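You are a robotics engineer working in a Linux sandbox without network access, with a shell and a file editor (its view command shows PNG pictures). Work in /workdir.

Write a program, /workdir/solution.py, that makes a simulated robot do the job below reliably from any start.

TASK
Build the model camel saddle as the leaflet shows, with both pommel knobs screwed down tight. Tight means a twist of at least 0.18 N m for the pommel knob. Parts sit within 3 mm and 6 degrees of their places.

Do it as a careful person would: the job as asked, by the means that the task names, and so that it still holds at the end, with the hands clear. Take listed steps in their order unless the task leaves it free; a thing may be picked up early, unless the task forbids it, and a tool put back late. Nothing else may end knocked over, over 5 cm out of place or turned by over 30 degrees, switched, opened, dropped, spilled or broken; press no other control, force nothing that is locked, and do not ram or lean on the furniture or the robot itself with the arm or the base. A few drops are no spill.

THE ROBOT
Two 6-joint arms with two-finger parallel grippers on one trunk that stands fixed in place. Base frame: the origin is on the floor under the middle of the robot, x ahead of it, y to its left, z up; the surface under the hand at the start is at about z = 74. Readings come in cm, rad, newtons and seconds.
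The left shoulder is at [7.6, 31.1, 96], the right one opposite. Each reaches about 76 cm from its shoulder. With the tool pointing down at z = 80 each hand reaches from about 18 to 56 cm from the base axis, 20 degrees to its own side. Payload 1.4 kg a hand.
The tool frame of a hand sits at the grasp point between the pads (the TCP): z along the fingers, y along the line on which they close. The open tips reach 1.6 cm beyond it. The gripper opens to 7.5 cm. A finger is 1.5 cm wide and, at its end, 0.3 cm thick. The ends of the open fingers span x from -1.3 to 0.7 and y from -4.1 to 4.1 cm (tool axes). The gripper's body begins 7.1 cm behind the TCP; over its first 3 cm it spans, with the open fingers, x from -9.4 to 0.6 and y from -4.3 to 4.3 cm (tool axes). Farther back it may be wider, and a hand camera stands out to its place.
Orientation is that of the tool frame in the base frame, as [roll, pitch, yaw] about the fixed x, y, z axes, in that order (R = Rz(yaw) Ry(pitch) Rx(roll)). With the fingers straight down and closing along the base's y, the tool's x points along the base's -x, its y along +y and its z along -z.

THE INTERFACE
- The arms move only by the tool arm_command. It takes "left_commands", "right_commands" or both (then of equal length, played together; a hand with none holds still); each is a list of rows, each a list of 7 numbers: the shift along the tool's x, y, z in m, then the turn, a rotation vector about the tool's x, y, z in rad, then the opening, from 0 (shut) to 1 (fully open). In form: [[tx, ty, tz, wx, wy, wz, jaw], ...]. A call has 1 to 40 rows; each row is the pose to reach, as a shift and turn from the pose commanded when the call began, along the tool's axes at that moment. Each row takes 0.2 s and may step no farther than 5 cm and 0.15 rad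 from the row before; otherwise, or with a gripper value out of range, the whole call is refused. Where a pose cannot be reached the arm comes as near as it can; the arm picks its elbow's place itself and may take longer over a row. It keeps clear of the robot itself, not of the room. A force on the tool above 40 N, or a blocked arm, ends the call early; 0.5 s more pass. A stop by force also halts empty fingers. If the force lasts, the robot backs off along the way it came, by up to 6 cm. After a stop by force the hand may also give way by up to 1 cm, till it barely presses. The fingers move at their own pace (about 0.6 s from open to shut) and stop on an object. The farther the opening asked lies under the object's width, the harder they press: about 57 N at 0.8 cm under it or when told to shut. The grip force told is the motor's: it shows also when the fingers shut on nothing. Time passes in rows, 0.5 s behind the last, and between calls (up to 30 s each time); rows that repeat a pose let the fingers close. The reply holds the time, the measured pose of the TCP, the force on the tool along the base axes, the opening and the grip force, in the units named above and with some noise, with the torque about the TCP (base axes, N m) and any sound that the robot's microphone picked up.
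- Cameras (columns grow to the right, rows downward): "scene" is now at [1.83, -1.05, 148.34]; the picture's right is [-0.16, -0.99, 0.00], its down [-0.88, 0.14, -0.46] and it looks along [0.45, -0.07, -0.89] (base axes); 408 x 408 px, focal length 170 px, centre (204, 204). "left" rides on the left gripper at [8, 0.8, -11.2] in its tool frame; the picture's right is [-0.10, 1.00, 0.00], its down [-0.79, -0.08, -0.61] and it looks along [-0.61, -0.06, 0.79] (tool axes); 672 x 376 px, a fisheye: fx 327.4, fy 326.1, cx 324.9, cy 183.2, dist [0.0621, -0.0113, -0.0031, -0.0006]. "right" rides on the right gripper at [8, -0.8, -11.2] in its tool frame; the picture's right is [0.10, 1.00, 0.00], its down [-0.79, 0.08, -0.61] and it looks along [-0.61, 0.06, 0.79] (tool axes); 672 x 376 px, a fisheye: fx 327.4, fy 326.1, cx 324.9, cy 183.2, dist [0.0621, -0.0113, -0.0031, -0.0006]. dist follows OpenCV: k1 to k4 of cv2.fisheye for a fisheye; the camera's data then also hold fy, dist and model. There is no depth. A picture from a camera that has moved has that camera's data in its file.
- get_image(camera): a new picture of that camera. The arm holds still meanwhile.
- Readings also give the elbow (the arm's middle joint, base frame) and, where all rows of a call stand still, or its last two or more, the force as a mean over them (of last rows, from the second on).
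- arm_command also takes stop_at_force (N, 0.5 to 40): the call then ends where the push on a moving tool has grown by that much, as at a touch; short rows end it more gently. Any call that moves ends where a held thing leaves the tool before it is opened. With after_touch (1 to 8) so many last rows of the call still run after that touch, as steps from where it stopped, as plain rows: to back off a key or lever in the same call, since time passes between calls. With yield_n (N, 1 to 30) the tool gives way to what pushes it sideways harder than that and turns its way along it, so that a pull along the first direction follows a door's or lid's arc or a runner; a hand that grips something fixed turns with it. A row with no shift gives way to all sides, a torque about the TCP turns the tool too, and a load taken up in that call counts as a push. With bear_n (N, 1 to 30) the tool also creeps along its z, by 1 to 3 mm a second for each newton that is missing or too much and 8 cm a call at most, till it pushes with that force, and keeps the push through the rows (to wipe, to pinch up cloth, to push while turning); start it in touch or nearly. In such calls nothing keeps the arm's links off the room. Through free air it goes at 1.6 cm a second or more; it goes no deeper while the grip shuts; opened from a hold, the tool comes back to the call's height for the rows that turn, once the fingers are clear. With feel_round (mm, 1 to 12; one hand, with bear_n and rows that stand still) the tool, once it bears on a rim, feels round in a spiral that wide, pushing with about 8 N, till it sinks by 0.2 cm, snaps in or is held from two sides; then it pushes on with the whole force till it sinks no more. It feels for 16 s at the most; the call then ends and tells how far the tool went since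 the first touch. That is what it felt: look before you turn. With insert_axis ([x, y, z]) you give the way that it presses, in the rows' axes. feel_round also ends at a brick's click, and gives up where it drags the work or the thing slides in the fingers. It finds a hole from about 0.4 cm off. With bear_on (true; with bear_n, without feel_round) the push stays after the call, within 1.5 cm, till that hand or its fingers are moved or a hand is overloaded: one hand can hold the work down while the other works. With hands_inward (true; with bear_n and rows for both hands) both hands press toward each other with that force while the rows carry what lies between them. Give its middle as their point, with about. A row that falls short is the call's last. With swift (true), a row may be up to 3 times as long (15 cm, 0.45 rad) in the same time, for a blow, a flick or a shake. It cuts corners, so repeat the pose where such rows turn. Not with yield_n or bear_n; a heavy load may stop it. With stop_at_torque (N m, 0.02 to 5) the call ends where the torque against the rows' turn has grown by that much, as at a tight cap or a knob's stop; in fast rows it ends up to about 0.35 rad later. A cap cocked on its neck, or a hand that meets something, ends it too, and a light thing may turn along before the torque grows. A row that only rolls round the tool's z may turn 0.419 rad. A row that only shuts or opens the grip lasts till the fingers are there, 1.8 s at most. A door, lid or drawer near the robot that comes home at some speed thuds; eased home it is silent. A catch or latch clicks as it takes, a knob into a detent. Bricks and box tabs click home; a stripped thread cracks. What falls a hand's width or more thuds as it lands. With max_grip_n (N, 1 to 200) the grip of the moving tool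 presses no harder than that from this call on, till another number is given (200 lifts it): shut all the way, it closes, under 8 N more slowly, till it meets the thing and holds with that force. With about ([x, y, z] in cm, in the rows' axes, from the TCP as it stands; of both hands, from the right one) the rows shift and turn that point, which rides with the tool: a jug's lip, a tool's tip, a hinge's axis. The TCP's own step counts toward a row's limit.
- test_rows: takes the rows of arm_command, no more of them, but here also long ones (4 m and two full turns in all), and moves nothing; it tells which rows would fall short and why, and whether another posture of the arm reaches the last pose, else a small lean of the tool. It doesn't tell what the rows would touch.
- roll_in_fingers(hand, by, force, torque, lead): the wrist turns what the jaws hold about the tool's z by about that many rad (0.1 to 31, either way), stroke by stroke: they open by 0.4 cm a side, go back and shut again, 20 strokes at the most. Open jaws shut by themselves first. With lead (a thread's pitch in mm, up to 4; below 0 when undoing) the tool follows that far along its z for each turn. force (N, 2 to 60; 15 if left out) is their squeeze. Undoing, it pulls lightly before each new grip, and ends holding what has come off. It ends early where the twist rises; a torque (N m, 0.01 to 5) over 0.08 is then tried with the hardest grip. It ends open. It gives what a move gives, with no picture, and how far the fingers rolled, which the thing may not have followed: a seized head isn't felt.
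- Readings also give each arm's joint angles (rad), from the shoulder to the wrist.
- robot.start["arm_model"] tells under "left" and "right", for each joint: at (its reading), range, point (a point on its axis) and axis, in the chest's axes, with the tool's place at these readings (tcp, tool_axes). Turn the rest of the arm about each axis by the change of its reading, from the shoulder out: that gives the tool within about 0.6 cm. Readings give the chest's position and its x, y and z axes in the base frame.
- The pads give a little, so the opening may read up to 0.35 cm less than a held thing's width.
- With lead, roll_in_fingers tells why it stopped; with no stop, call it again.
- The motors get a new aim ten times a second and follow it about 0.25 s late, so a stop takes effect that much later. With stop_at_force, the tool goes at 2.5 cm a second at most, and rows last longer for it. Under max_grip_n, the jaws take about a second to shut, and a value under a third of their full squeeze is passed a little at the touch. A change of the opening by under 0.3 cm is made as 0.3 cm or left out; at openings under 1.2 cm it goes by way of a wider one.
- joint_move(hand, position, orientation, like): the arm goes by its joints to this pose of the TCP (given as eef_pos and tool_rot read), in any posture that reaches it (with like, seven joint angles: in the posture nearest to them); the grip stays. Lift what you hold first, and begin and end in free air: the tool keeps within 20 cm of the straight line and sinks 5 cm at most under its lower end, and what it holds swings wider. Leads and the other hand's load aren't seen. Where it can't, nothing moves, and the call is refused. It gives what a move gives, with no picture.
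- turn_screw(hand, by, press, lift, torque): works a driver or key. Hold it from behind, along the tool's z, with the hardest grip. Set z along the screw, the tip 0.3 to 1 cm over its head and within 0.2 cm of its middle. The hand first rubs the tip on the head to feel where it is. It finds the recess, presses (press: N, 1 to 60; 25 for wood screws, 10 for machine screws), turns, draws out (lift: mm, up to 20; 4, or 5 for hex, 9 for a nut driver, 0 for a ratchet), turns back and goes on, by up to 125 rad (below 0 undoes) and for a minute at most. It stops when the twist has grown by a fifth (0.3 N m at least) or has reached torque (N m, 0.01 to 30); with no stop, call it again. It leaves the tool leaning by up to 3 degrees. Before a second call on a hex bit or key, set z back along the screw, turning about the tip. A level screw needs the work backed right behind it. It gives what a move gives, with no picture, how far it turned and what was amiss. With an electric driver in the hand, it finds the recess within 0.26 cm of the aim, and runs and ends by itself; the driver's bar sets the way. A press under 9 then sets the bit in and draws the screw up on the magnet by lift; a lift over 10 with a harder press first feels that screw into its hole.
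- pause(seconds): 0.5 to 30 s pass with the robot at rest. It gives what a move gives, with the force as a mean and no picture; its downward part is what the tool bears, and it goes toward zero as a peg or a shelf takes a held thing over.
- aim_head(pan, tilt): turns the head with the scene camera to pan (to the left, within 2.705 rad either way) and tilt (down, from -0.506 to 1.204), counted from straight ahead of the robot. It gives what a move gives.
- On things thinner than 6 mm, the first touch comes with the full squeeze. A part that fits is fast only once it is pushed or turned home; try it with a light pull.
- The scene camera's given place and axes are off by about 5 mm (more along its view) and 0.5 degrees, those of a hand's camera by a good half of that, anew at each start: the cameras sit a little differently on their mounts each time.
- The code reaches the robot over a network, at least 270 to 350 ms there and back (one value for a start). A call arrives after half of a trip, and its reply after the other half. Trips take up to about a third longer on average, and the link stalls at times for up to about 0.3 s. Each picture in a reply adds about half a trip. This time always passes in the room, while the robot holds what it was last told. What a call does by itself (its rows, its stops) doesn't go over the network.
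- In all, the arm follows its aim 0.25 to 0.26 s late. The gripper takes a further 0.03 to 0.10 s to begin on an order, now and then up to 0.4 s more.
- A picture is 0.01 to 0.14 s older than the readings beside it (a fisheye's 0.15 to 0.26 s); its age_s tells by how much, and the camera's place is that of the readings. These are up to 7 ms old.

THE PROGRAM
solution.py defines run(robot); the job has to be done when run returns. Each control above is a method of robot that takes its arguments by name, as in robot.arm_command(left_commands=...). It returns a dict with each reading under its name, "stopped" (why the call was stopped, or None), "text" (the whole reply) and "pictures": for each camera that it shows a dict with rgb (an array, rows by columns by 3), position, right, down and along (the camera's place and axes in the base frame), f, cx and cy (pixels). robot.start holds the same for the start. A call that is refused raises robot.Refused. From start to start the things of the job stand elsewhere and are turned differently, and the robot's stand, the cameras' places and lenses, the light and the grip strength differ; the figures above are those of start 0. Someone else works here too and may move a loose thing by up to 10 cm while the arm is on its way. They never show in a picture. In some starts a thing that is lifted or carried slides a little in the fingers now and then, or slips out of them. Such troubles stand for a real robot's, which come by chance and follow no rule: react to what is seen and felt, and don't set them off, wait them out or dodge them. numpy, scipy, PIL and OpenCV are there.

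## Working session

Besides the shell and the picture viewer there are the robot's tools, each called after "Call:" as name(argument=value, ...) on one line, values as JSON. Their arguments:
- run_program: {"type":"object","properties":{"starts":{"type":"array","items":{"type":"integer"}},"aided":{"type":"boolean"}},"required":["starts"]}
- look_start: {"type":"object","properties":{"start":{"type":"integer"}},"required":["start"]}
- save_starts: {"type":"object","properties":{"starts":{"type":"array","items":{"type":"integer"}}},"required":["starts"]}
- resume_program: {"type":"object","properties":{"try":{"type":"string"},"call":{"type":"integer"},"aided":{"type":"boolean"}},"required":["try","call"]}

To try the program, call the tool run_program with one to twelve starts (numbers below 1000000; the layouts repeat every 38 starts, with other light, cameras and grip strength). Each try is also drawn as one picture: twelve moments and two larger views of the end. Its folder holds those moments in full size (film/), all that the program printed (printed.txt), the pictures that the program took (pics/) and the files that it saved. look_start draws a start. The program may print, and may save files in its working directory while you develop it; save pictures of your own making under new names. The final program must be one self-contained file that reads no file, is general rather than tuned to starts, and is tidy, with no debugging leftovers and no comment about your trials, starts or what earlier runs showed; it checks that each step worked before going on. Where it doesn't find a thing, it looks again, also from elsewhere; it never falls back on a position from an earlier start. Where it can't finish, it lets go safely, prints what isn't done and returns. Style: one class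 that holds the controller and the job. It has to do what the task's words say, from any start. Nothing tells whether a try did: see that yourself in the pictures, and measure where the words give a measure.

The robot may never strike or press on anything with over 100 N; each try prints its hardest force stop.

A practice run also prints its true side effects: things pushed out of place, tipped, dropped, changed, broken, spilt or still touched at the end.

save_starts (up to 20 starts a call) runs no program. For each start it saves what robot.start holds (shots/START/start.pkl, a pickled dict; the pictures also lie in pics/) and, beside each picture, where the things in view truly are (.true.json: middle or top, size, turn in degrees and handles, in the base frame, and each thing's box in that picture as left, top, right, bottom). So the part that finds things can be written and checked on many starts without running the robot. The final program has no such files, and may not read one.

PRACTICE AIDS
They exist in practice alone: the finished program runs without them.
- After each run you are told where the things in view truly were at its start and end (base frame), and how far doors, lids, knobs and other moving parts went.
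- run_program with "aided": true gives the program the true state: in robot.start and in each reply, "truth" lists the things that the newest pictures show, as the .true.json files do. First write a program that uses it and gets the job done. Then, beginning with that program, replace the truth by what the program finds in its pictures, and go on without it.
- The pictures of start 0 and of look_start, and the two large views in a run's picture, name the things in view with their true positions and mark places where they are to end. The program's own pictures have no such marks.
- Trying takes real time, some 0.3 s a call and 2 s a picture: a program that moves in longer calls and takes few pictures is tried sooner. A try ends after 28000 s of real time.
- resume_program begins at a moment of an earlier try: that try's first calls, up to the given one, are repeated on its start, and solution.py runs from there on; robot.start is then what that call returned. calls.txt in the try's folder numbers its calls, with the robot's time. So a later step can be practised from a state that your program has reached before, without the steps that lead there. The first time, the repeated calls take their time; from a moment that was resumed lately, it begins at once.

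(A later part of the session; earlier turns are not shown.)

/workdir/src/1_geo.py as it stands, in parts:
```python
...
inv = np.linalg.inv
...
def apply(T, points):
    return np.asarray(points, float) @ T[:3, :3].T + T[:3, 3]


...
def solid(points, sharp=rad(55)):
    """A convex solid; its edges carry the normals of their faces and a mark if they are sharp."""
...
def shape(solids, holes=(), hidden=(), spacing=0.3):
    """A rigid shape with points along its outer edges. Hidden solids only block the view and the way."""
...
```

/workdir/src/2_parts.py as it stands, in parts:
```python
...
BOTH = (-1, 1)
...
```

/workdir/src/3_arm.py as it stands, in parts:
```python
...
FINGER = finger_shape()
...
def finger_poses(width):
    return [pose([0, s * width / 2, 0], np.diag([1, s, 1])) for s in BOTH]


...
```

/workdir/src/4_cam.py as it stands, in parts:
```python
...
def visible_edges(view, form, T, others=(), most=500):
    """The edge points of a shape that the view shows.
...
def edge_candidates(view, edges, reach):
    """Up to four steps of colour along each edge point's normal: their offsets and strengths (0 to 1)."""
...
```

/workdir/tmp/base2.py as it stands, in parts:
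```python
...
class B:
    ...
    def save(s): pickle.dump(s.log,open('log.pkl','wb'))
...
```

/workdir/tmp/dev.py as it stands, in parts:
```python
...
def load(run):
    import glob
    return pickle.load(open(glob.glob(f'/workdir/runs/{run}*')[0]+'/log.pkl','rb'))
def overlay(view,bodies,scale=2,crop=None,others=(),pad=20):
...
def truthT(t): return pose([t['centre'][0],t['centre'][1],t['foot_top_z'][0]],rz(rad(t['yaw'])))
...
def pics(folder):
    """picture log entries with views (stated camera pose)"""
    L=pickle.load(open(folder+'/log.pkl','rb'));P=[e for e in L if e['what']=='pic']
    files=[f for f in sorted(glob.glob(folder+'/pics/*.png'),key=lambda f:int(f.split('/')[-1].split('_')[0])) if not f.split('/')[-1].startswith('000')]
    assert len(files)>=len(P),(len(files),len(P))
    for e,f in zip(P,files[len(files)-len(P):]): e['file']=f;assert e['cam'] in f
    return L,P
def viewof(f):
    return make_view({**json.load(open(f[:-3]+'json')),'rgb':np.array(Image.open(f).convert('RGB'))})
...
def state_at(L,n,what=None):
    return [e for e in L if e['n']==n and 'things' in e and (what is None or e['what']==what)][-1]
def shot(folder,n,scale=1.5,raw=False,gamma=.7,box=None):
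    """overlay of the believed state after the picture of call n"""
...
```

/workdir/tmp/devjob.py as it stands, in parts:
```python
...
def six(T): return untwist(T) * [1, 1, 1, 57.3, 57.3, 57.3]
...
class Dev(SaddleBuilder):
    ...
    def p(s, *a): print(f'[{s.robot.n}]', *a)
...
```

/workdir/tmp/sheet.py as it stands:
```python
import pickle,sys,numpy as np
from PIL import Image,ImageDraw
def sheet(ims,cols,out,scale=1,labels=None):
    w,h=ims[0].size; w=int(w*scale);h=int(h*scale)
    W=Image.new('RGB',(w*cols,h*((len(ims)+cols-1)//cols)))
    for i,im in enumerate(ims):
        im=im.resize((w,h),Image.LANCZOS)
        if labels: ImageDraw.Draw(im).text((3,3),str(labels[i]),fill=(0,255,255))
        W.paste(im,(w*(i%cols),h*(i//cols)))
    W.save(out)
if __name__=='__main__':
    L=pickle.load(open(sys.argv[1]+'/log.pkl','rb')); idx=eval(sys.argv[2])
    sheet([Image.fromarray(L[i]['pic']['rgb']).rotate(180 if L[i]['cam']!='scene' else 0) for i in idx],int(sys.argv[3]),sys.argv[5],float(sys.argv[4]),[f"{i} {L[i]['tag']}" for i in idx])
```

Call:
run_program(starts=[0,1], aided=true)

```text
start 0: the program ran to its end; ended at 316 s after 182 calls; force stops 0; side effects: none; picture: runs/021_start0/film.png
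truly, at the start (base frame, cm): saddle frame middle [40.3, 3.3, 75.2], turned 144.0 degrees; saddle arch middle [46.4, 27.6, 83.3], turned -88.0 degrees; side lattice middle [48.1, -23.7, 78.7], turned -93.0 degrees; pommel collar middle [31.1, 32.3, 75.5], turned 114.0 degrees; saddle arch middle [46.6, 21.2, 83.3], turned -88.0 degrees; side lattice middle [54.1, -24.0, 78.7], turned -93.0 degrees; pommel collar middle [58.8, 34.5, 75.5], turned 44.0 degrees; saddle seat middle [33.0, -35.6, 75.3], turned -131.0 degrees; pommel knob middle [61.1, -29.1, 75.5], turned 164.0 degrees; pommel knob middle [37.9, -17.0, 75.5], turned -143.0 degrees; arch rack middle [46.5, 24.4, 75.3], turned -88.0 degrees; lattice rack middle [51.1, -23.9, 75.3], turned -93.0 degrees
truly, at the end (base frame, cm): saddle frame middle [33.9, 2.7, 75.2], turned 75.0 degrees; saddle arch middle [46.4, 27.6, 83.3], turned -88.0 degrees; side lattice middle [28.1, 4.3, 78.6], turned -105.0 degrees; pommel collar middle [31.1, 32.3, 75.5], turned 114.0 degrees; saddle arch middle [46.6, 21.2, 83.3], turned -88.0 degrees; side lattice middle [54.1, -24.1, 78.8], turned -93.0 degrees; saddle seat middle [33.0, -35.6, 75.3], turned -131.0 degrees; pommel knob middle [61.1, -29.1, 75.5], turned 164.0 degrees; pommel knob middle [37.9, -17.0, 75.5], turned -143.0 degrees; lattice rack middle [51.1, -23.9, 75.3], turned -93.0 degrees; leaflet middle [77.4, -8.2, 87.3], turned -89.0 degrees; clay pot middle [79.0, -52.0, 78.6], turned -90.0 degrees
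ice 0.66 0.59 n53 c1 [ 0.01 -0.03  0.07 -0.13  0.01  0.13] true-believed [ 0.09  0.09 -0.08] yaw 0.9 tilt 1/0.6
[87]  down 0 more; miss [ 0.03  0.07 -0.14] [ 0.08 -0.01  0.11] true-believed [ 0.02  0.04 -0.09] yaw 0.9 tilt 1/0.1
[89]   hold side lattice 0.65 0.62 n51 c1 [ 0.1  -0.01  0.33 -0.03 -0.18 -0.02] true-believed [ 0.02  0.06 -0.37] yaw 1.1 tilt 1/0.2
[96]   hold side lattice 0.65 0.57 n52 c1 [ 0.07  0.02  0.21  0.06 -0.22  0.18] true-believed [ 0.03 -0.03 -0.32] yaw 0.6 tilt 1/0.3
[104]  down 1 more; miss [-0.08  0.03 -0.2 ] [ 0.01  0.02 -0.06] true-believed [ 0.19 -0.   -0.03] yaw 1.1 tilt 1/0.0
[106]   hold side lattice 0.60 0.58 n50 c2 [ 0.14 -0.01  0.46 -0.02 -0.22 -0.13] true-believed [ 0.06  0.05 -0.46] yaw 1.3 tilt 1/0.1
[113]   hold side lattice 0.66 0.59 n51 c1 [ 0.07  0.01  0.19  0.02 -0.26  0.19] true-believed [ 0.02  0.   -0.27] yaw 0.7 tilt 1/0.3
[119]  down 0 more; miss [ 0.02  0.06 -0.07] [ 0.11  0.16 -0.08] true-believed [ 0.16  0.07 -0.06] yaw 1.1 tilt 1/0.2
[121]   hold side lattice 0.59 0.51 n50 c3 [ 0.15 -0.    0.49 -0.03 -0.32 -0.12] true-believed [-0.06  0.06 -0.53] yaw 0.1 tilt 1/0.6
[128]   hold side lattice 0.64 0.43 n51 c1 [ 0.04  0.01  0.21  0.04 -0.19  0.12] true-believed [-0.07 -0.03 -0.23] yaw -0.3 tilt 1/0.5
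[138]  down 2 more; miss [ 0.06  0.02 -0.07] [-0.03 -0.12  0.14] true-believed [-0.07 -0.05 -0.16] yaw -0.1 tilt 1/0.1
[140]   hold side lattice 0.58 0.52 n50 c3 [ 0.14  0.    0.46  0.01 -0.36 -0.1 ] true-believed [-0.03  0.02 -0.52] yaw 0.1 tilt 1/0.1
[147]   hold side lattice 0.65 0.44 n51 c1 [ 0.05  0.01  0.2   0.03 -0.21  0.15] true-believed [ 0.16 -0.03 -0.27] yaw 0.3 tilt 1/0.8
[151]   hold side lattice 0.65 0.53 n51 c1 [ 0.1   0.01  0.4   0.04 -0.19 -0.  ] true-believed [ 0.04  0.02 -0.44] yaw 1.1 tilt 1/0.2
[159]  down 3 more; miss [-0.08 -0.02 -0.02] [-0.08  0.21  0.12] true-believed [ 0.08 -0.01 -0.41] yaw 0.9 tilt 1/0.2
[161]   hold side lattice 0.58 0.53 n46 c2 [ 0.09  0.02  0.22  0.   -0.33  0.22] true-believed [ 0.05 -0.02 -0.26] yaw -0.1 tilt 1/0.2
[166]  truth frame [33.9, 2.7] 75.0  lattice[0.04 6.02 0.9 ] y0 t0
[166] PICK right side lattice [ 54.35 -24.14  75.1 ] at [-1.5  0.   6.7] pitch 0 yaw 0
[180]  down 0 more; miss [ 0.01 -0.08 -0.12] [ 0.03  0.1  -0.05] 
[182] FAILED RuntimeError('the arm was stopped: stopped in row 9 (right hand): the held thing left the tool; the commanded pose is now the measured one') send:727 < send:1308 < glide:739 < move:744 < pick:1059 < pick:1346 < fit_next:1263

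start 1: the program ran to its end; ended at 92 s after 47 calls; force stops 0; side effects: saddle frame is still touched; picture: runs/021_start1/film.png
truly, at the start (base frame, cm): saddle frame middle [31.5, 4.6, 75.2], turned -169.0 degrees; saddle arch middle [48.8, 35.7, 83.3], turned -79.0 degrees; side lattice middle [43.1, -20.1, 78.7], turned -94.0 degrees; pommel collar middle [49.6, 8.1, 75.5], turned 131.0 degrees; saddle arch middle [50.0, 29.4, 83.3], turned -79.0 degrees; side lattice middle [49.1, -20.6, 78.7], turned -94.0 degrees; pommel collar middle [29.4, 19.9, 75.5], turned 116.0 degrees; saddle seat middle [28.2, -22.5, 75.3], turned 110.0 degrees; pommel knob middle [47.5, -42.7, 75.5], turned -19.0 degrees; pommel knob middle [48.9, -33.1, 75.5], turned 100.0 degrees; arch rack middle [49.4, 32.6, 75.3], turned -79.0 degrees; lattice rack middle [46.1, -20.4, 75.3], turned -94.0 degrees; leaflet middle [72.6, 2.7, 87.3], turned -90.0 degrees
truly, at the end (base frame, cm): saddle frame middle [31.0, 3.0, 78.2], turned -90.0 degrees; saddle arch middle [48.8, 35.7, 83.3], turned -79.0 degrees; side lattice middle [43.1, -20.1, 78.7], turned -94.0 degrees; pommel collar middle [49.6, 8.1, 75.5], turned 131.0 degrees; saddle arch middle [50.0, 29.4, 83.3], turned -79.0 degrees; side lattice middle [49.1, -20.6, 78.7], turned -94.0 degrees; pommel collar middle [29.4, 19.9, 75.5], turned 116.0 degrees; saddle seat middle [28.2, -22.5, 75.3], turned 110.0 degrees; pommel knob middle [47.5, -42.7, 75.5], turned -19.0 degrees; pommel knob middle [48.9, -33.1, 75.5], turned 100.0 degrees; lattice rack middle [46.1, -20.4, 75.3], turned -94.0 degrees; arch rack middle [49.4, 32.6, 75.3], turned -79.0 degrees; leaflet middle [72.6, 2.7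, 87.3], turned -90.0 degrees
[27] PICK right frame [31.66  4.55 74.  ] at [0. 6. 2.] pitch 0 yaw 180
[41]  down 0 more; miss [ 0.07  0.06 -0.08] [ 0.2  -0.16 -0.01] 
[45]   hold frame 0.44 0.34 n272 c8 [-0.06  0.09 -0.39 -0.22 -0.19  0.13] true-believed [-0.02  0.4   0.26] yaw 0.1 tilt 1/0.3
[45]  picked w 3.18 error [ 0.09 -0.53  0.22  3.39  0.56 -2.68]
[45] SET DOWN [30.  3. 74.] -90
[47] FAILED RuntimeError('the frame is not seen in the hand') measure_hold:904 < measure_hold:1336 < set_down:1075 < set_down:1352 < carry:1188 < place_frame:1246 < build:1269
```

```bash
cd /workdir && head -16 runs/021_start0/printed.txt | cut -c1-200; cat > tmp/t.py <<'E'
exec(open('/workdir/tmp/dev.py').read())
F='runs/021_start0'
L,P=pics(F)
for e in P:
    if 85<=e['n']<=90 or 102<=e['n']<=107 or 158<=e['n']:
        fr=[t for t in e['truth'] if t['name']=='saddle frame'];B=inv(truthT(fr[0])) if fr else np.eye(4)
        print(e['n'],[(apply(B,t['centre']),t['foot_top_z'],t['yaw'],t['tilt']) for t in e['truth'] if t['name']=='side lattice' and (t['centre'][0]<40)==(e['n']<167)][:1])
W=Image.new('RGB',(672*2,376*2))
for i,(F,n,raw) in enumerate((('runs/021_start0',87,0),('runs/021_start0',89,0),('runs/021_start0',180,0),('runs/021_start1',47,0))):
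    W.paste(shot(F,n,1,raw=raw),(672*(i%2),376*(i//2)))
W.save('tmp/v.png')
E
python3 tmp/t.py
```

```text
[11]   match l cam [ 0.3 -0.1 -0.6 -3.3 -1.2  1.6] frame:0.91/0.90n140d0.1 collar!!:0.37/0.03n16d0.0 rchrack:0.72/0.71n209d0.1 icerack:0.69/0.66n126d0.3 0.3s
[26] PICK left frame [40.39  3.28 74.  ] at [0. 6. 2.] pitch 0 yaw 180
[42]  down 1 more; miss [ 0.02  0.01 -0.27] [ 0.08 -0.02  0.09] 
[46]  picked w 3.2 error [-0.36 -0.6   0.4   0.37 -2.57  1.75]
[46] SET DOWN [34.  3. 74.] 75
[55] PICK right side lattice [ 48.35 -23.7   75.1 ] at [ 1.5 -0.   6.7] pitch 0 yaw 180
[72]  down 0 more; miss [-0.08  0.04 -0.28] [-0.09  0.05  0.  ] 
[75]  picked w 1.2 error [-0.01 -0.32 -0.15  1.59 -1.6  -1.21]
[75] INSERT side lattice [0.  6.  0.9]
[77]   hold side lattice 0.66 0.59 n53 c1 [ 0.01 -0.03  0.07 -0.13  0.01  0.13] true-believed [ 0.09  0.09 -0.08] yaw 0.9 tilt 1/0.6
[87]  down 0 more; miss [ 0.03  0.07 -0.14] [ 0.08 -0.01  0.11] true-believed [ 0.02  0.04 -0.09] yaw 0.9 tilt 1/0.1
[89]   hold side lattice 0.65 0.62 n51 c1 [ 0.1  -0.01  0.33 -0.03 -0.18 -0.02] true-believed [ 0.02  0.06 -0.37] yaw 1.1 tilt 1/0.2
[96]   hold side lattice 0.65 0.57 n52 c1 [ 0.07  0.02  0.21  0.06 -0.22  0.18] true-believed [ 0.03 -0.03 -0.32] yaw 0.6 tilt 1/0.3
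[104]  down 1 more; miss [-0.08  0.03 -0.2 ] [ 0.01  0.02 -0.06] true-believed [ 0.19 -0.   -0.03] yaw 1.1 tilt 1/0.0
[106]   hold side lattice 0.60 0.58 n50 c2 [ 0.14 -0.01  0.46 -0.02 -0.22 -0.13] true-believed [ 0.06  0.05 -0.46] yaw 1.3 tilt 1/0.1
[113]   hold side lattice 0.66 0.59 n51 c1 [ 0.07  0.01  0.19  0.02 -0.26  0.19] true-believed [ 0.02  0.   -0.27] yaw 0.7 tilt 1/0.3
85 [(array([-0.25,  5.96,  6.4 ]), [76.7, 84.0], -105.0, 1)]
87 [(array([0.06, 5.95, 6.1 ]), [76.4, 83.8], -105.0, 1)]
89 [(array([-0.06,  6.02,  4.6 ]), [74.9, 82.3], -105.0, 1)]
102 [(array([-0.09,  6.11,  5.8 ]), [76.1, 83.5], -105.0, 1)]
104 [(array([-0.18,  6.08,  6.1 ]), [76.4, 83.8], -105.0, 1)]
106 [(array([-0.16,  5.99,  4.6 ]), [74.9, 82.2], -105.0, 1)]
159 [(array([-0.13,  5.89,  5.9 ]), [76.2, 83.6], -105.0, 1)]
161 [(array([-0.05,  5.99,  4.6 ]), [74.9, 82.3], -105.0, 1)]
163 [(array([-0.05,  5.99,  4.6 ]), [74.9, 82.3], -105.0, 1)]
166 [(array([0.04, 6.02, 4.6 ]), [74.9, 82.2], -105.0, 0)]
170 [(array([-20.56, -26.42,   4.7 ]), [75.1, 82.4], -93.0, 0)]
172 [(array([-20.56, -26.42,   4.7 ]), [75.1, 82.4], -93.0, 0)]
174 [(array([-20.56, -26.42,   4.7 ]), [75.1, 82.4], -93.0, 0)]
176 [(array([-20.56, -26.42,   4.7 ]), [75.1, 82.4], -93.0, 0)]
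178 [(array([-20.56, -26.42,   4.7 ]), [75.1, 82.4], -93.0, 0)]
180 [(array([-20.56, -26.42,   4.7 ]), [75.1, 82.4], -93.0, 0)]
```

View /workdir/tmp/v.png

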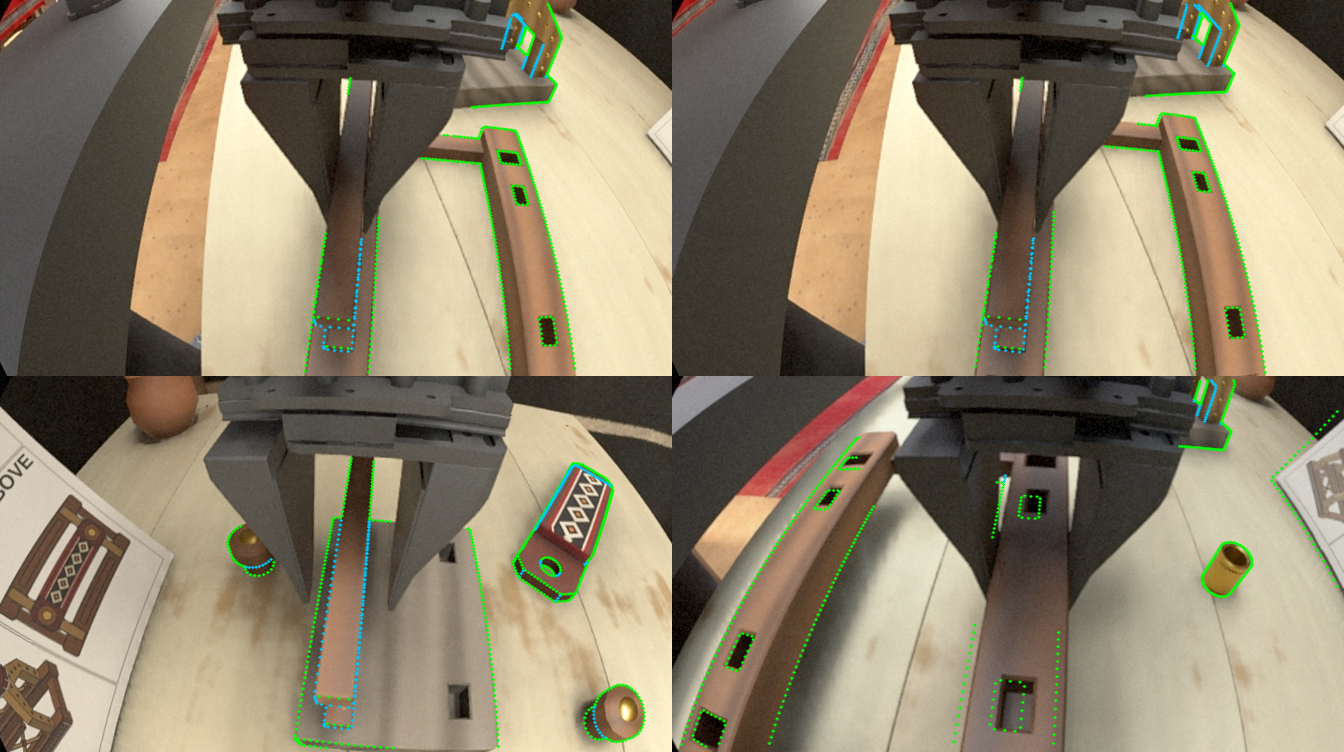

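```bash
cd /workdir && cat > tmp/t.py <<'E'
exec(open('/workdir/tmp/dev.py').read())
for F in ('runs/021_start1','runs/021_start0'):
  L,P=pics(F)
  for e in P:
    if 39<=e['n']<=55:
        s=state_at(L,e['n']);A=s['arms'][e['cam']=='right']
        fr=[t for t in e['truth'] if t['name']=='saddle frame'][0]
        print(e['n'],fr['centre'],fr['foot_top_z'],fr['yaw'],fr['tilt'],'tool',A['read'][:3,3],A['width'],'frame in tool',apply(inv(A['read']),fr['centre']))
F='runs/021_start1'
W=Image.new('RGB',(672*2,376))
for i,(n,raw) in enumerate(((41,0),(45,0))):
    W.paste(shot(F,n,1,raw=raw),(672*(i%2),376*(i//2)))
W.save('tmp/v.png')
E
python3 tmp/t.py
```

```text
39 [31.5, 4.6, 75.2] [74.0, 76.4] -169.0 0 tool [32.68 -0.91 76.38] 5.63 frame in tool [0.42 5.54 1.51]
41 [31.5, 4.6, 75.2] [74.0, 76.4] -169.0 0 tool [32.83 -0.77 76.17] 5.63 frame in tool [0.6  5.43 1.31]
45 [31.7, 4.2, 78.3] [76.9, 79.6] -169.0 1 tool [32.94 -0.89 79.29] 3.18 frame in tool [0.58 5.14 1.29]
47 [31.0, 3.0, 78.2] [76.5, 79.8] -90.0 2 tool [36.16  4.22 79.14] 3.18 frame in tool [1.57 5.09 0.8 ]
40 [40.3, 3.3, 75.2] [74.0, 76.4] 144.0 0 tool [36.81 -0.87 76.09] 5.59 frame in tool [-0.65  5.39  0.91]
42 [40.3, 3.3, 75.2] [74.0, 76.4] 144.0 0 tool [36.88 -0.97 76.16] 5.59 frame in tool [-0.53  5.44  0.98]
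46 [40.3, 3.3, 78.3] [77.1, 79.5] 144.0 0 tool [36.84 -0.94 79.3 ] 3.2 frame in tool [-0.58  5.44  0.99]
48 [33.5, 3.2, 77.4] [75.9, 78.9] 75.0 2 tool [27.97  5.7  78.39] 3.2 frame in tool [-1.28  5.99  0.56]
55 [33.9, 2.7, 75.2] [74.0, 76.4] 74.0 0 tool [28.55  5.27 79.13] 5.59 frame in tool [-1.36  5.9   3.74]
```

View /workdir/tmp/v.png

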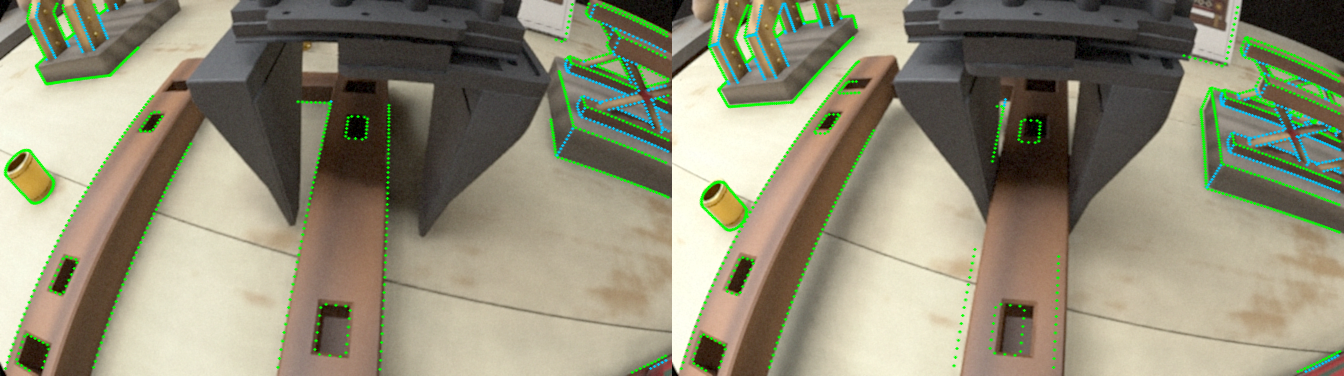

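```bash
cd /workdir && cat > tmp/t.py <<'E'
exec(open('/workdir/tmp/dev.py').read())
F='runs/021_start1'
L,P=pics(F)
W=Image.new('RGB',(500*3,376*2));k=0
R=[e for e in P if e['cam']=='right']
fin=state_at(L,45)['arms'][1]['mount']
for e in R[:2]+[p for p in R if p['n']==45]:
    v=viewof(e['file']);A=e['arms'][1];print(e['n'],A['width'],six(inv(R[0]['arms'][1]['mount'])@fin))
    v.T=fin;v.rgb=(255*(v.rgb/255.)**.6).astype(np.uint8)
    W.paste(overlay(v,[(FINGER,T) for T in finger_poses(A['width'])],1).crop((90,0,590,376)),(500*k,0))
    v.T=R[0]['arms'][1]['mount']
    W.paste(overlay(v,[(FINGER,T) for T in finger_poses(A['width'])],1).crop((90,0,590,376)),(500*k,376));k+=1
W.save('tmp/v.png')
E
python3 tmp/t.py
```

```text
19 7.5 [ 0.12  0.31  0.04 -0.15  0.01 -0.01]
21 4.5 [ 0.12  0.31  0.04 -0.15  0.01 -0.01]
45 3.18 [ 0.12  0.31  0.04 -0.15  0.01 -0.01]
```

View /workdir/tmp/v.png

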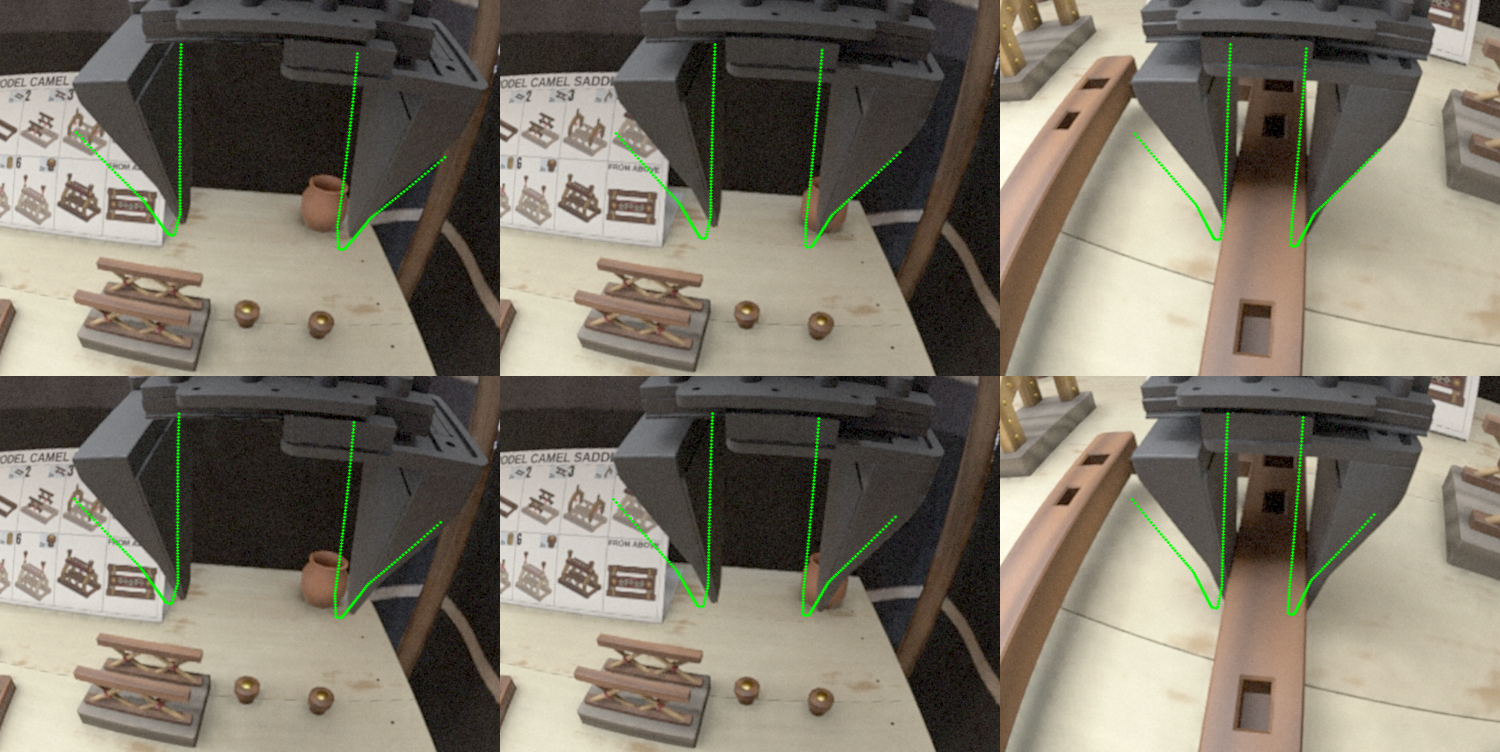

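```bash
cd /workdir && cat tmp/col.py | head -40; cat > tmp/t.py <<'E'
exec(open('/workdir/tmp/dev.py').read())
W=Image.new('RGB',(520*3,260*4))
for i,d in enumerate(sorted(glob.glob('runs/008*'))):
    L,P=pics(d);e=[p for p in P if p['cam']=='scene'][0]
    W.paste(Image.open(e['file']).crop((74,125,334,255)).resize((520,260),Image.BICUBIC),(520*(i%3),260*(i//3)))
W.save('tmp/v.png')
E
python3 tmp/t.py
```

```text
exec(open('tmp/dev.py').read())
def table_colour(view):
    g=np.stack(np.meshgrid(np.arange(24,66,1.),np.arange(-40,41,1.),[TABLE]),-1).reshape(-1,3)
    px=project(view,apply(inv(view.T),g));c=lookup(view.colours,px[usable(view,px)])
    b=c.sum(1);return np.median(c[b>np.percentile(b,55)],0)
C={c['file']:c for c in pickle.load(open('tmp/cams008.pkl','rb'))};S={};lf=[]
for d in sorted(glob.glob('runs/008_start*')):
    L,P=pics(d);tr=alltruth(P);B=[(NAMES[t['name']].form,truthT(t)) for t in tr]
    for e in P:
        v=viewof(e['file'])
        if e['cam']=='scene':
            F=freedom(.5,.5,1,.01,.01,.01);f=fit_edges(v,[(a,b,0*F) for a,b in B if a is not LEAFLET.form],F);print(d[8:],f'{f.share:.2f}',six(inv(v.T)@f.camera),end=' ');v.T=f.camera
            lf+=[(v,truthT(t)) for t in tr if t['name']=='leaflet']
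        elif e['file'] in C:
            c=C[e['file']];v.T=c['cam'];v.blind=hidden_by_hand(v,c['mount'],c['width'])
        else: continue
        tc=table_colour(v)
        if e['cam']=='scene': print(tc)
        px=np.stack(np.meshgrid(np.arange(2,v.size[0],1 if e['cam']=='scene' else 4),np.arange(2,v.size[1],1 if e['cam']=='scene' else 4)),-1).reshape(-1,2).astype(float);px=px[usable(v,px)]
        r=rays_of(v,px)@v.T[:3,:3].T;k=r[:,2]<-.2;px,r=px[k],r[k];X=v.T[:3,3]+r*((TABLE-v.T[2,3])/r[:,2:]);k=(X[:,0]>22)&(X[:,0]<110)&(abs(X[:,1])<60);px,X=px[k],X[k]
        H=np.array([first_hit(v.T[:3,3],X,[b]) for b in B]);who=np.where(H.min(0)<1.01,H.argmin(0),-1);c=np.log((lookup(v.colours,px)+12)/(tc+12))
        for i,t in enumerate(tr): S.setdefault((t['name'],e['cam']=='scene'),[]).append(c[who==i])
        if len(lf) and 'start5' not in d and 'start13' not in d: S.setdefault(('table',e['cam']=='scene'),[]).append(c[(who<0)&(X[:,0]<58)&(X[:,0]>26)&(abs(X[:,1])<50)])
S={k:np.vstack(v) for k,v in S.items()};pickle.dump((S,lf),open('tmp/col.pkl','wb'))
names=sorted({k[0] for k in S});ims=[]
for n in names:
    im=np.zeros((300,600,3),np.uint8)
    for sc in(0,1):
        c=S[n,sc];c=c[np.random.permutation(len(c))[:5000]];l=c.mean(1);a=c[:,0]-c[:,1];b=c[:,1]-c[:,2]
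        for x,y,z in zip(a,b,l):
            for px in((int(80+x*150),int(220-y*120)),(int(380+(x+y)*100),int(50-z*100))):
                if 0<=px[0]<600 and 0<=px[1]<300: im[px[1],px[0],sc]=255
    cv2.line(im,(80,0),(80,300),(0,0,255));cv2.line(im,(0,220),(300,220),(0,0,255));cv2.line(im,(230,215),(230,225),(0,0,255));cv2.line(im,(75,100),(85,100),(0,0,255));cv2.line(im,(380,0),(380,300),(0,0,255));cv2.line(im,(300,50),(600,50),(0,0,255));cv2.line(im,(375,150),(385,150),(0,0,255))
    ims.append(Image.fromarray(im))
sheet(ims,3,'tmp/a.png',.9,names)
```

View /workdir/tmp/v.png

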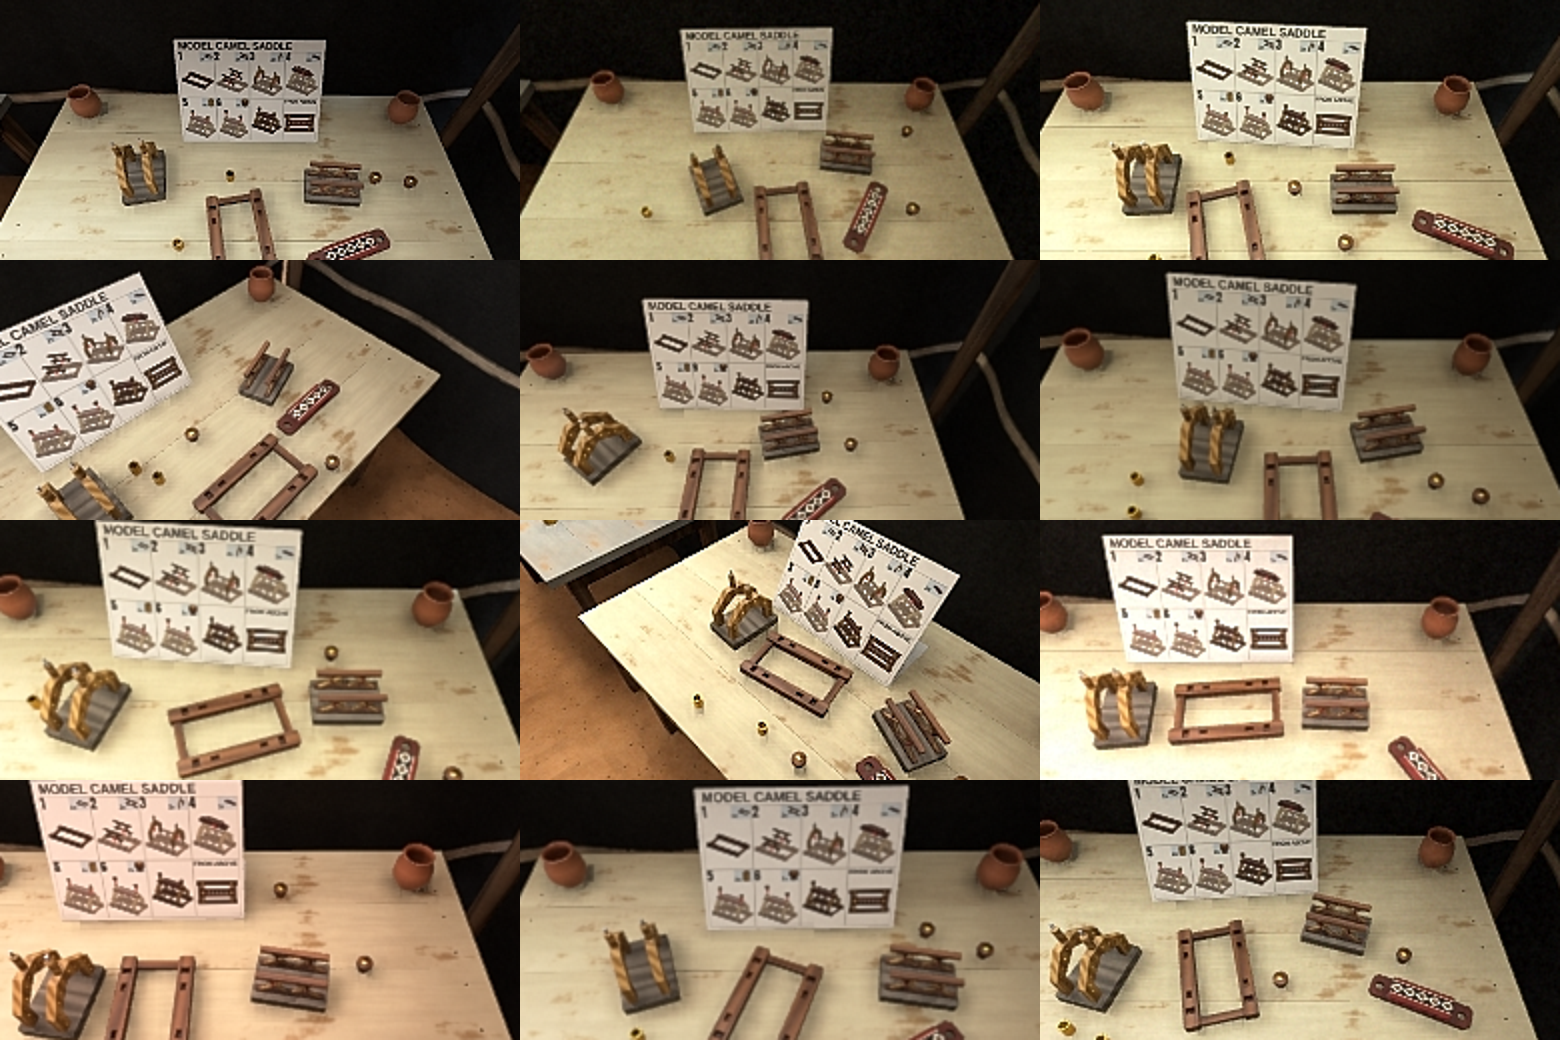

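```bash
cd /workdir && python3 tmp/col.py 2>&1 | tail -14
```

```text
_start1 0.82 [ 0.12  0.13 -0.7   0.02  0.24 -0.16] [195.71 182.64 151.95]
_start10 0.81 [ 0.17  0.13 -0.38 -0.28  0.39 -0.21] [187.3  171.09 126.25]
_start11 0.84 [-0.03  0.38  0.22 -0.4  -0.22  0.23] [229.63 218.53 168.28]
_start13 0.83 [ 0.33 -0.02  0.24 -0.23  0.75  0.14] [219.12 198.93 161.26]
_start2 0.81 [ 0.13  0.02 -0.22 -0.04  0.07  0.57] [194.94 175.07 137.56]
_start3 0.79 [0.24 0.   0.69 0.02 0.54 0.16] [175.32 158.76 121.63]
_start4 0.77 [-0.06  0.38  0.25 -0.59 -0.14 -0.05] [242.97 225.5  177.02]
_start5 0.83 [-0.09  0.04  0.41 -0.07 -0.24 -0.07] [237.85 216.96 171.54]
_start6 0.81 [ 0.25  0.02 -0.46  0.37  0.17  0.18] [253.92 245.96 204.64]
_start7 0.81 [ 0.06  0.02 -0.27 -0.09  0.23  0.23] [242.81 202.46 158.72]
_start8 0.75 [-0.09  0.01 -0.58  0.23  0.05  0.58] [205.06 185.23 149.32]
_start9 0.87 [ 0.05 -0.11  0.03  0.19  0.2   0.08] [221.72 206.03 163.74]
```

View /workdir/tmp/a.png

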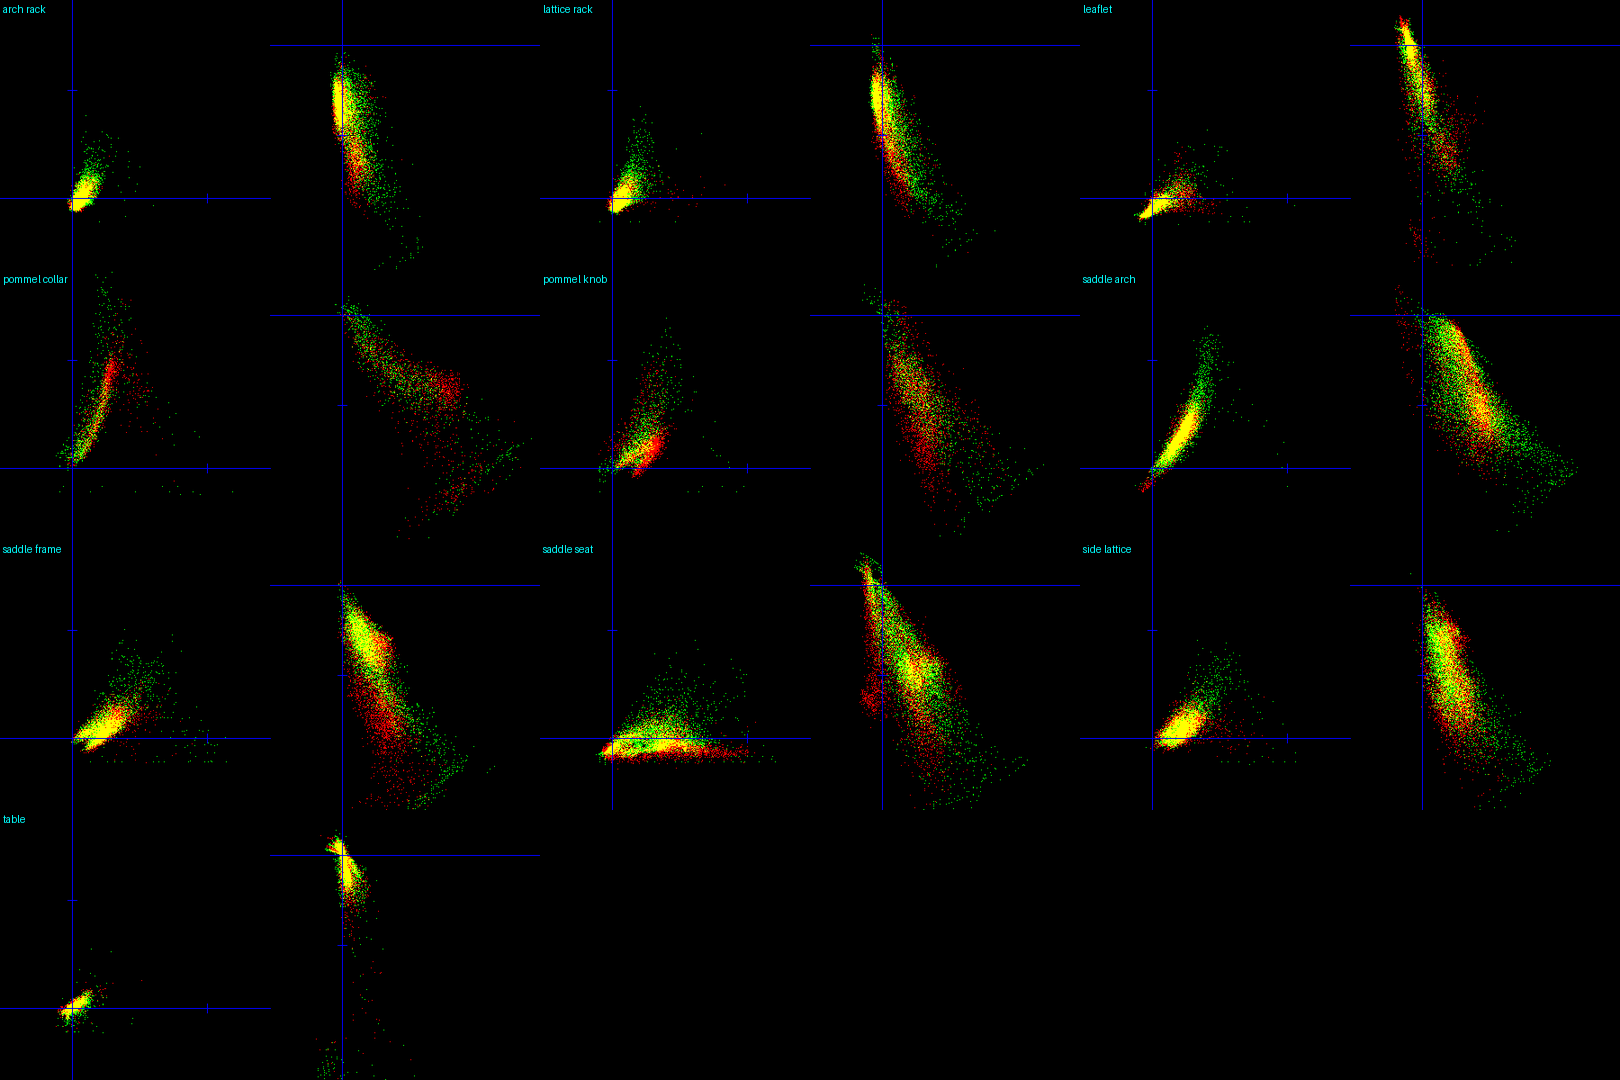

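```bash
cd /workdir && cat > tmp/t.py <<'E'
exec(open('/workdir/tmp/dev.py').read())
S,lf=pickle.load(open('tmp/col.pkl','rb'))
for k in sorted(S):
    c=S[k];d=-c[:,2];m=d>.45;h=np.c_[c[:,0]-c[:,1],c[:,1]-c[:,2]]
    print(k,f'dark {m.mean():.2f} d',np.percentile(d,[10,50,90]),'hue',np.percentile(h[m]/d[m,None],[15,50,85],axis=0).T.ravel(),'light',np.percentile(h[~m],[15,50,85],axis=0).T.ravel())
from scipy.optimize import minimize
def form(p): return shape([solid([(p[0]*s,y,z) for s in BOTH for y,z in ((p[1],p[4]),(p[1]+.3,p[4]),(p[2],p[3]),(p[2]+.3,p[3]))])],spacing=.7)
def sc(p):
    f=form(p);t=0
    for v,T in lf:
        e=visible_edges(v,f,T);e.sign*=0;pl,st=edge_candidates(v,e,4);t+=((st*np.exp(-.5*(pl/1.2)**2)).max(1)*e.weight).sum()/e.weight.sum()
    return -t/len(lf)
r=min((minimize(sc,[21,-9.6,y,26.3,0],method='Nelder-Mead',options=dict(initial_simplex=np.array([21,-9.6,y,26.3,0])+np.vstack([np.zeros(5),np.eye(5)]),maxfev=250)) for y in (0,3,6)),key=lambda r:r.fun);print(len(lf),r.x,r.fun)
v,T=lf[2];a=overlay(v,[(form(r.x),T)],4,(500,400));v,T=lf[3];b=overlay(v,[(form(r.x),T)],4,(500,400));sheet([a,b],2,'tmp/v.png',1,['',''])
E
python3 tmp/t.py
```

```text
('arch rack', False) dark 0.92 d [0.47 0.71 1.38] hue [ 0.03  0.07  0.1  -0.13 -0.06  0.05] light [ 0.01  0.03  0.05 -0.09 -0.07 -0.03]
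('arch rack', True) dark 0.90 d [0.45 0.71 1.32] hue [ 0.04  0.07  0.13 -0.12 -0.04  0.1 ] light [ 0.01  0.03  0.07 -0.09 -0.07 -0.  ]
('lattice rack', False) dark 0.84 d [0.41 0.69 1.39] hue [ 0.03  0.06  0.1  -0.14 -0.05  0.05] light [ 0.    0.02  0.04 -0.09 -0.08 -0.03]
('lattice rack', True) dark 0.88 d [0.43 0.71 1.58] hue [ 0.04  0.08  0.15 -0.15 -0.02  0.11] light [ 0.    0.02  0.05 -0.1  -0.08 -0.03]
('leaflet', False) dark 0.26 d [-0.25 -0.03  1.06] hue [ 0.04  0.15  0.21 -0.12 -0.03  0.06] light [-0.04 -0.02  0.01 -0.14 -0.12 -0.09]
('leaflet', True) dark 0.23 d [-0.2  -0.06  0.85] hue [ 0.06  0.12  0.19 -0.11 -0.03  0.07] light [-0.04 -0.02  0.   -0.14 -0.12 -0.1 ]
('pommel collar', False) dark 0.95 d [0.59 1.4  2.53] hue [0.14 0.18 0.21 0.34 0.49 0.6 ] light [-0.    0.03  0.06  0.05  0.12  0.2 ]
('pommel collar', True) dark 0.76 d [0.18 1.02 2.61] hue [0.1  0.16 0.2  0.33 0.45 0.58] light [-0.03  0.04  0.08  0.09  0.15  0.24]
('pommel knob', False) dark 0.95 d [0.62 1.19 1.83] hue [0.14 0.21 0.28 0.06 0.13 0.22] light [0.01 0.06 0.11 0.04 0.14 0.23]
('pommel knob', True) dark 0.89 d [0.42 1.09 2.12] hue [0.14 0.18 0.24 0.12 0.2  0.31] light [-0.03  0.05  0.1  -0.02  0.04  0.1 ]
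('saddle arch', False) dark 0.91 d [0.47 1.18 1.66] hue [0.16 0.2  0.28 0.22 0.29 0.39] light [ 0.04  0.13  0.16 -0.01  0.17  0.24]
('saddle arch', True) dark 0.83 d [0.35 1.06 1.84] hue [0.16 0.19 0.27 0.2  0.3  0.39] light [0.07 0.12 0.15 0.05 0.12 0.19]
('saddle frame', False) dark 0.95 d [0.53 0.93 1.84] hue [0.17 0.27 0.36 0.01 0.09 0.15] light [ 0.07  0.15  0.2  -0.06 -0.01  0.03]
('saddle frame', True) dark 0.91 d [0.46 0.76 1.55] hue [ 0.2   0.27  0.36 -0.01  0.08  0.16] light [ 0.06  0.13  0.18 -0.05 -0.01  0.03]
('saddle seat', False) dark 0.80 d [0.14 1.02 1.59] hue [ 0.11  0.35  0.54 -0.13 -0.07  0.02] light [-0.04 -0.    0.17 -0.15 -0.11 -0.08]
('saddle seat', True) dark 0.77 d [0.05 0.97 1.6 ] hue [ 0.19  0.32  0.47 -0.09 -0.01  0.09] light [-0.02  0.04  0.17 -0.14 -0.11 -0.07]
('side lattice', False) dark 0.97 d [0.61 1.1  1.67] hue [0.15 0.22 0.33 0.   0.08 0.14] light [ 0.05  0.11  0.16 -0.04  0.02  0.07]
('side lattice', True) dark 0.97 d [0.58 1.04 1.69] hue [ 0.15  0.2   0.28 -0.01  0.07  0.15] light [ 0.07  0.1   0.14 -0.04  0.01  0.05]
('table', False) dark 0.04 d [-0.07  0.06  0.32] hue [ 0.03  0.09  0.19 -0.    0.06  0.17] light [-0.01  0.01  0.03 -0.01  0.01  0.04]
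('table', True) dark 0.04 d [-0.11  0.07  0.32] hue [-0.    0.08  0.2  -0.06  0.05  0.19] light [-0.02  0.01  0.04 -0.02  0.01  0.03]
12 [21.06 -9.52  5.26 26.55  0.55] -0.888583809644338
```

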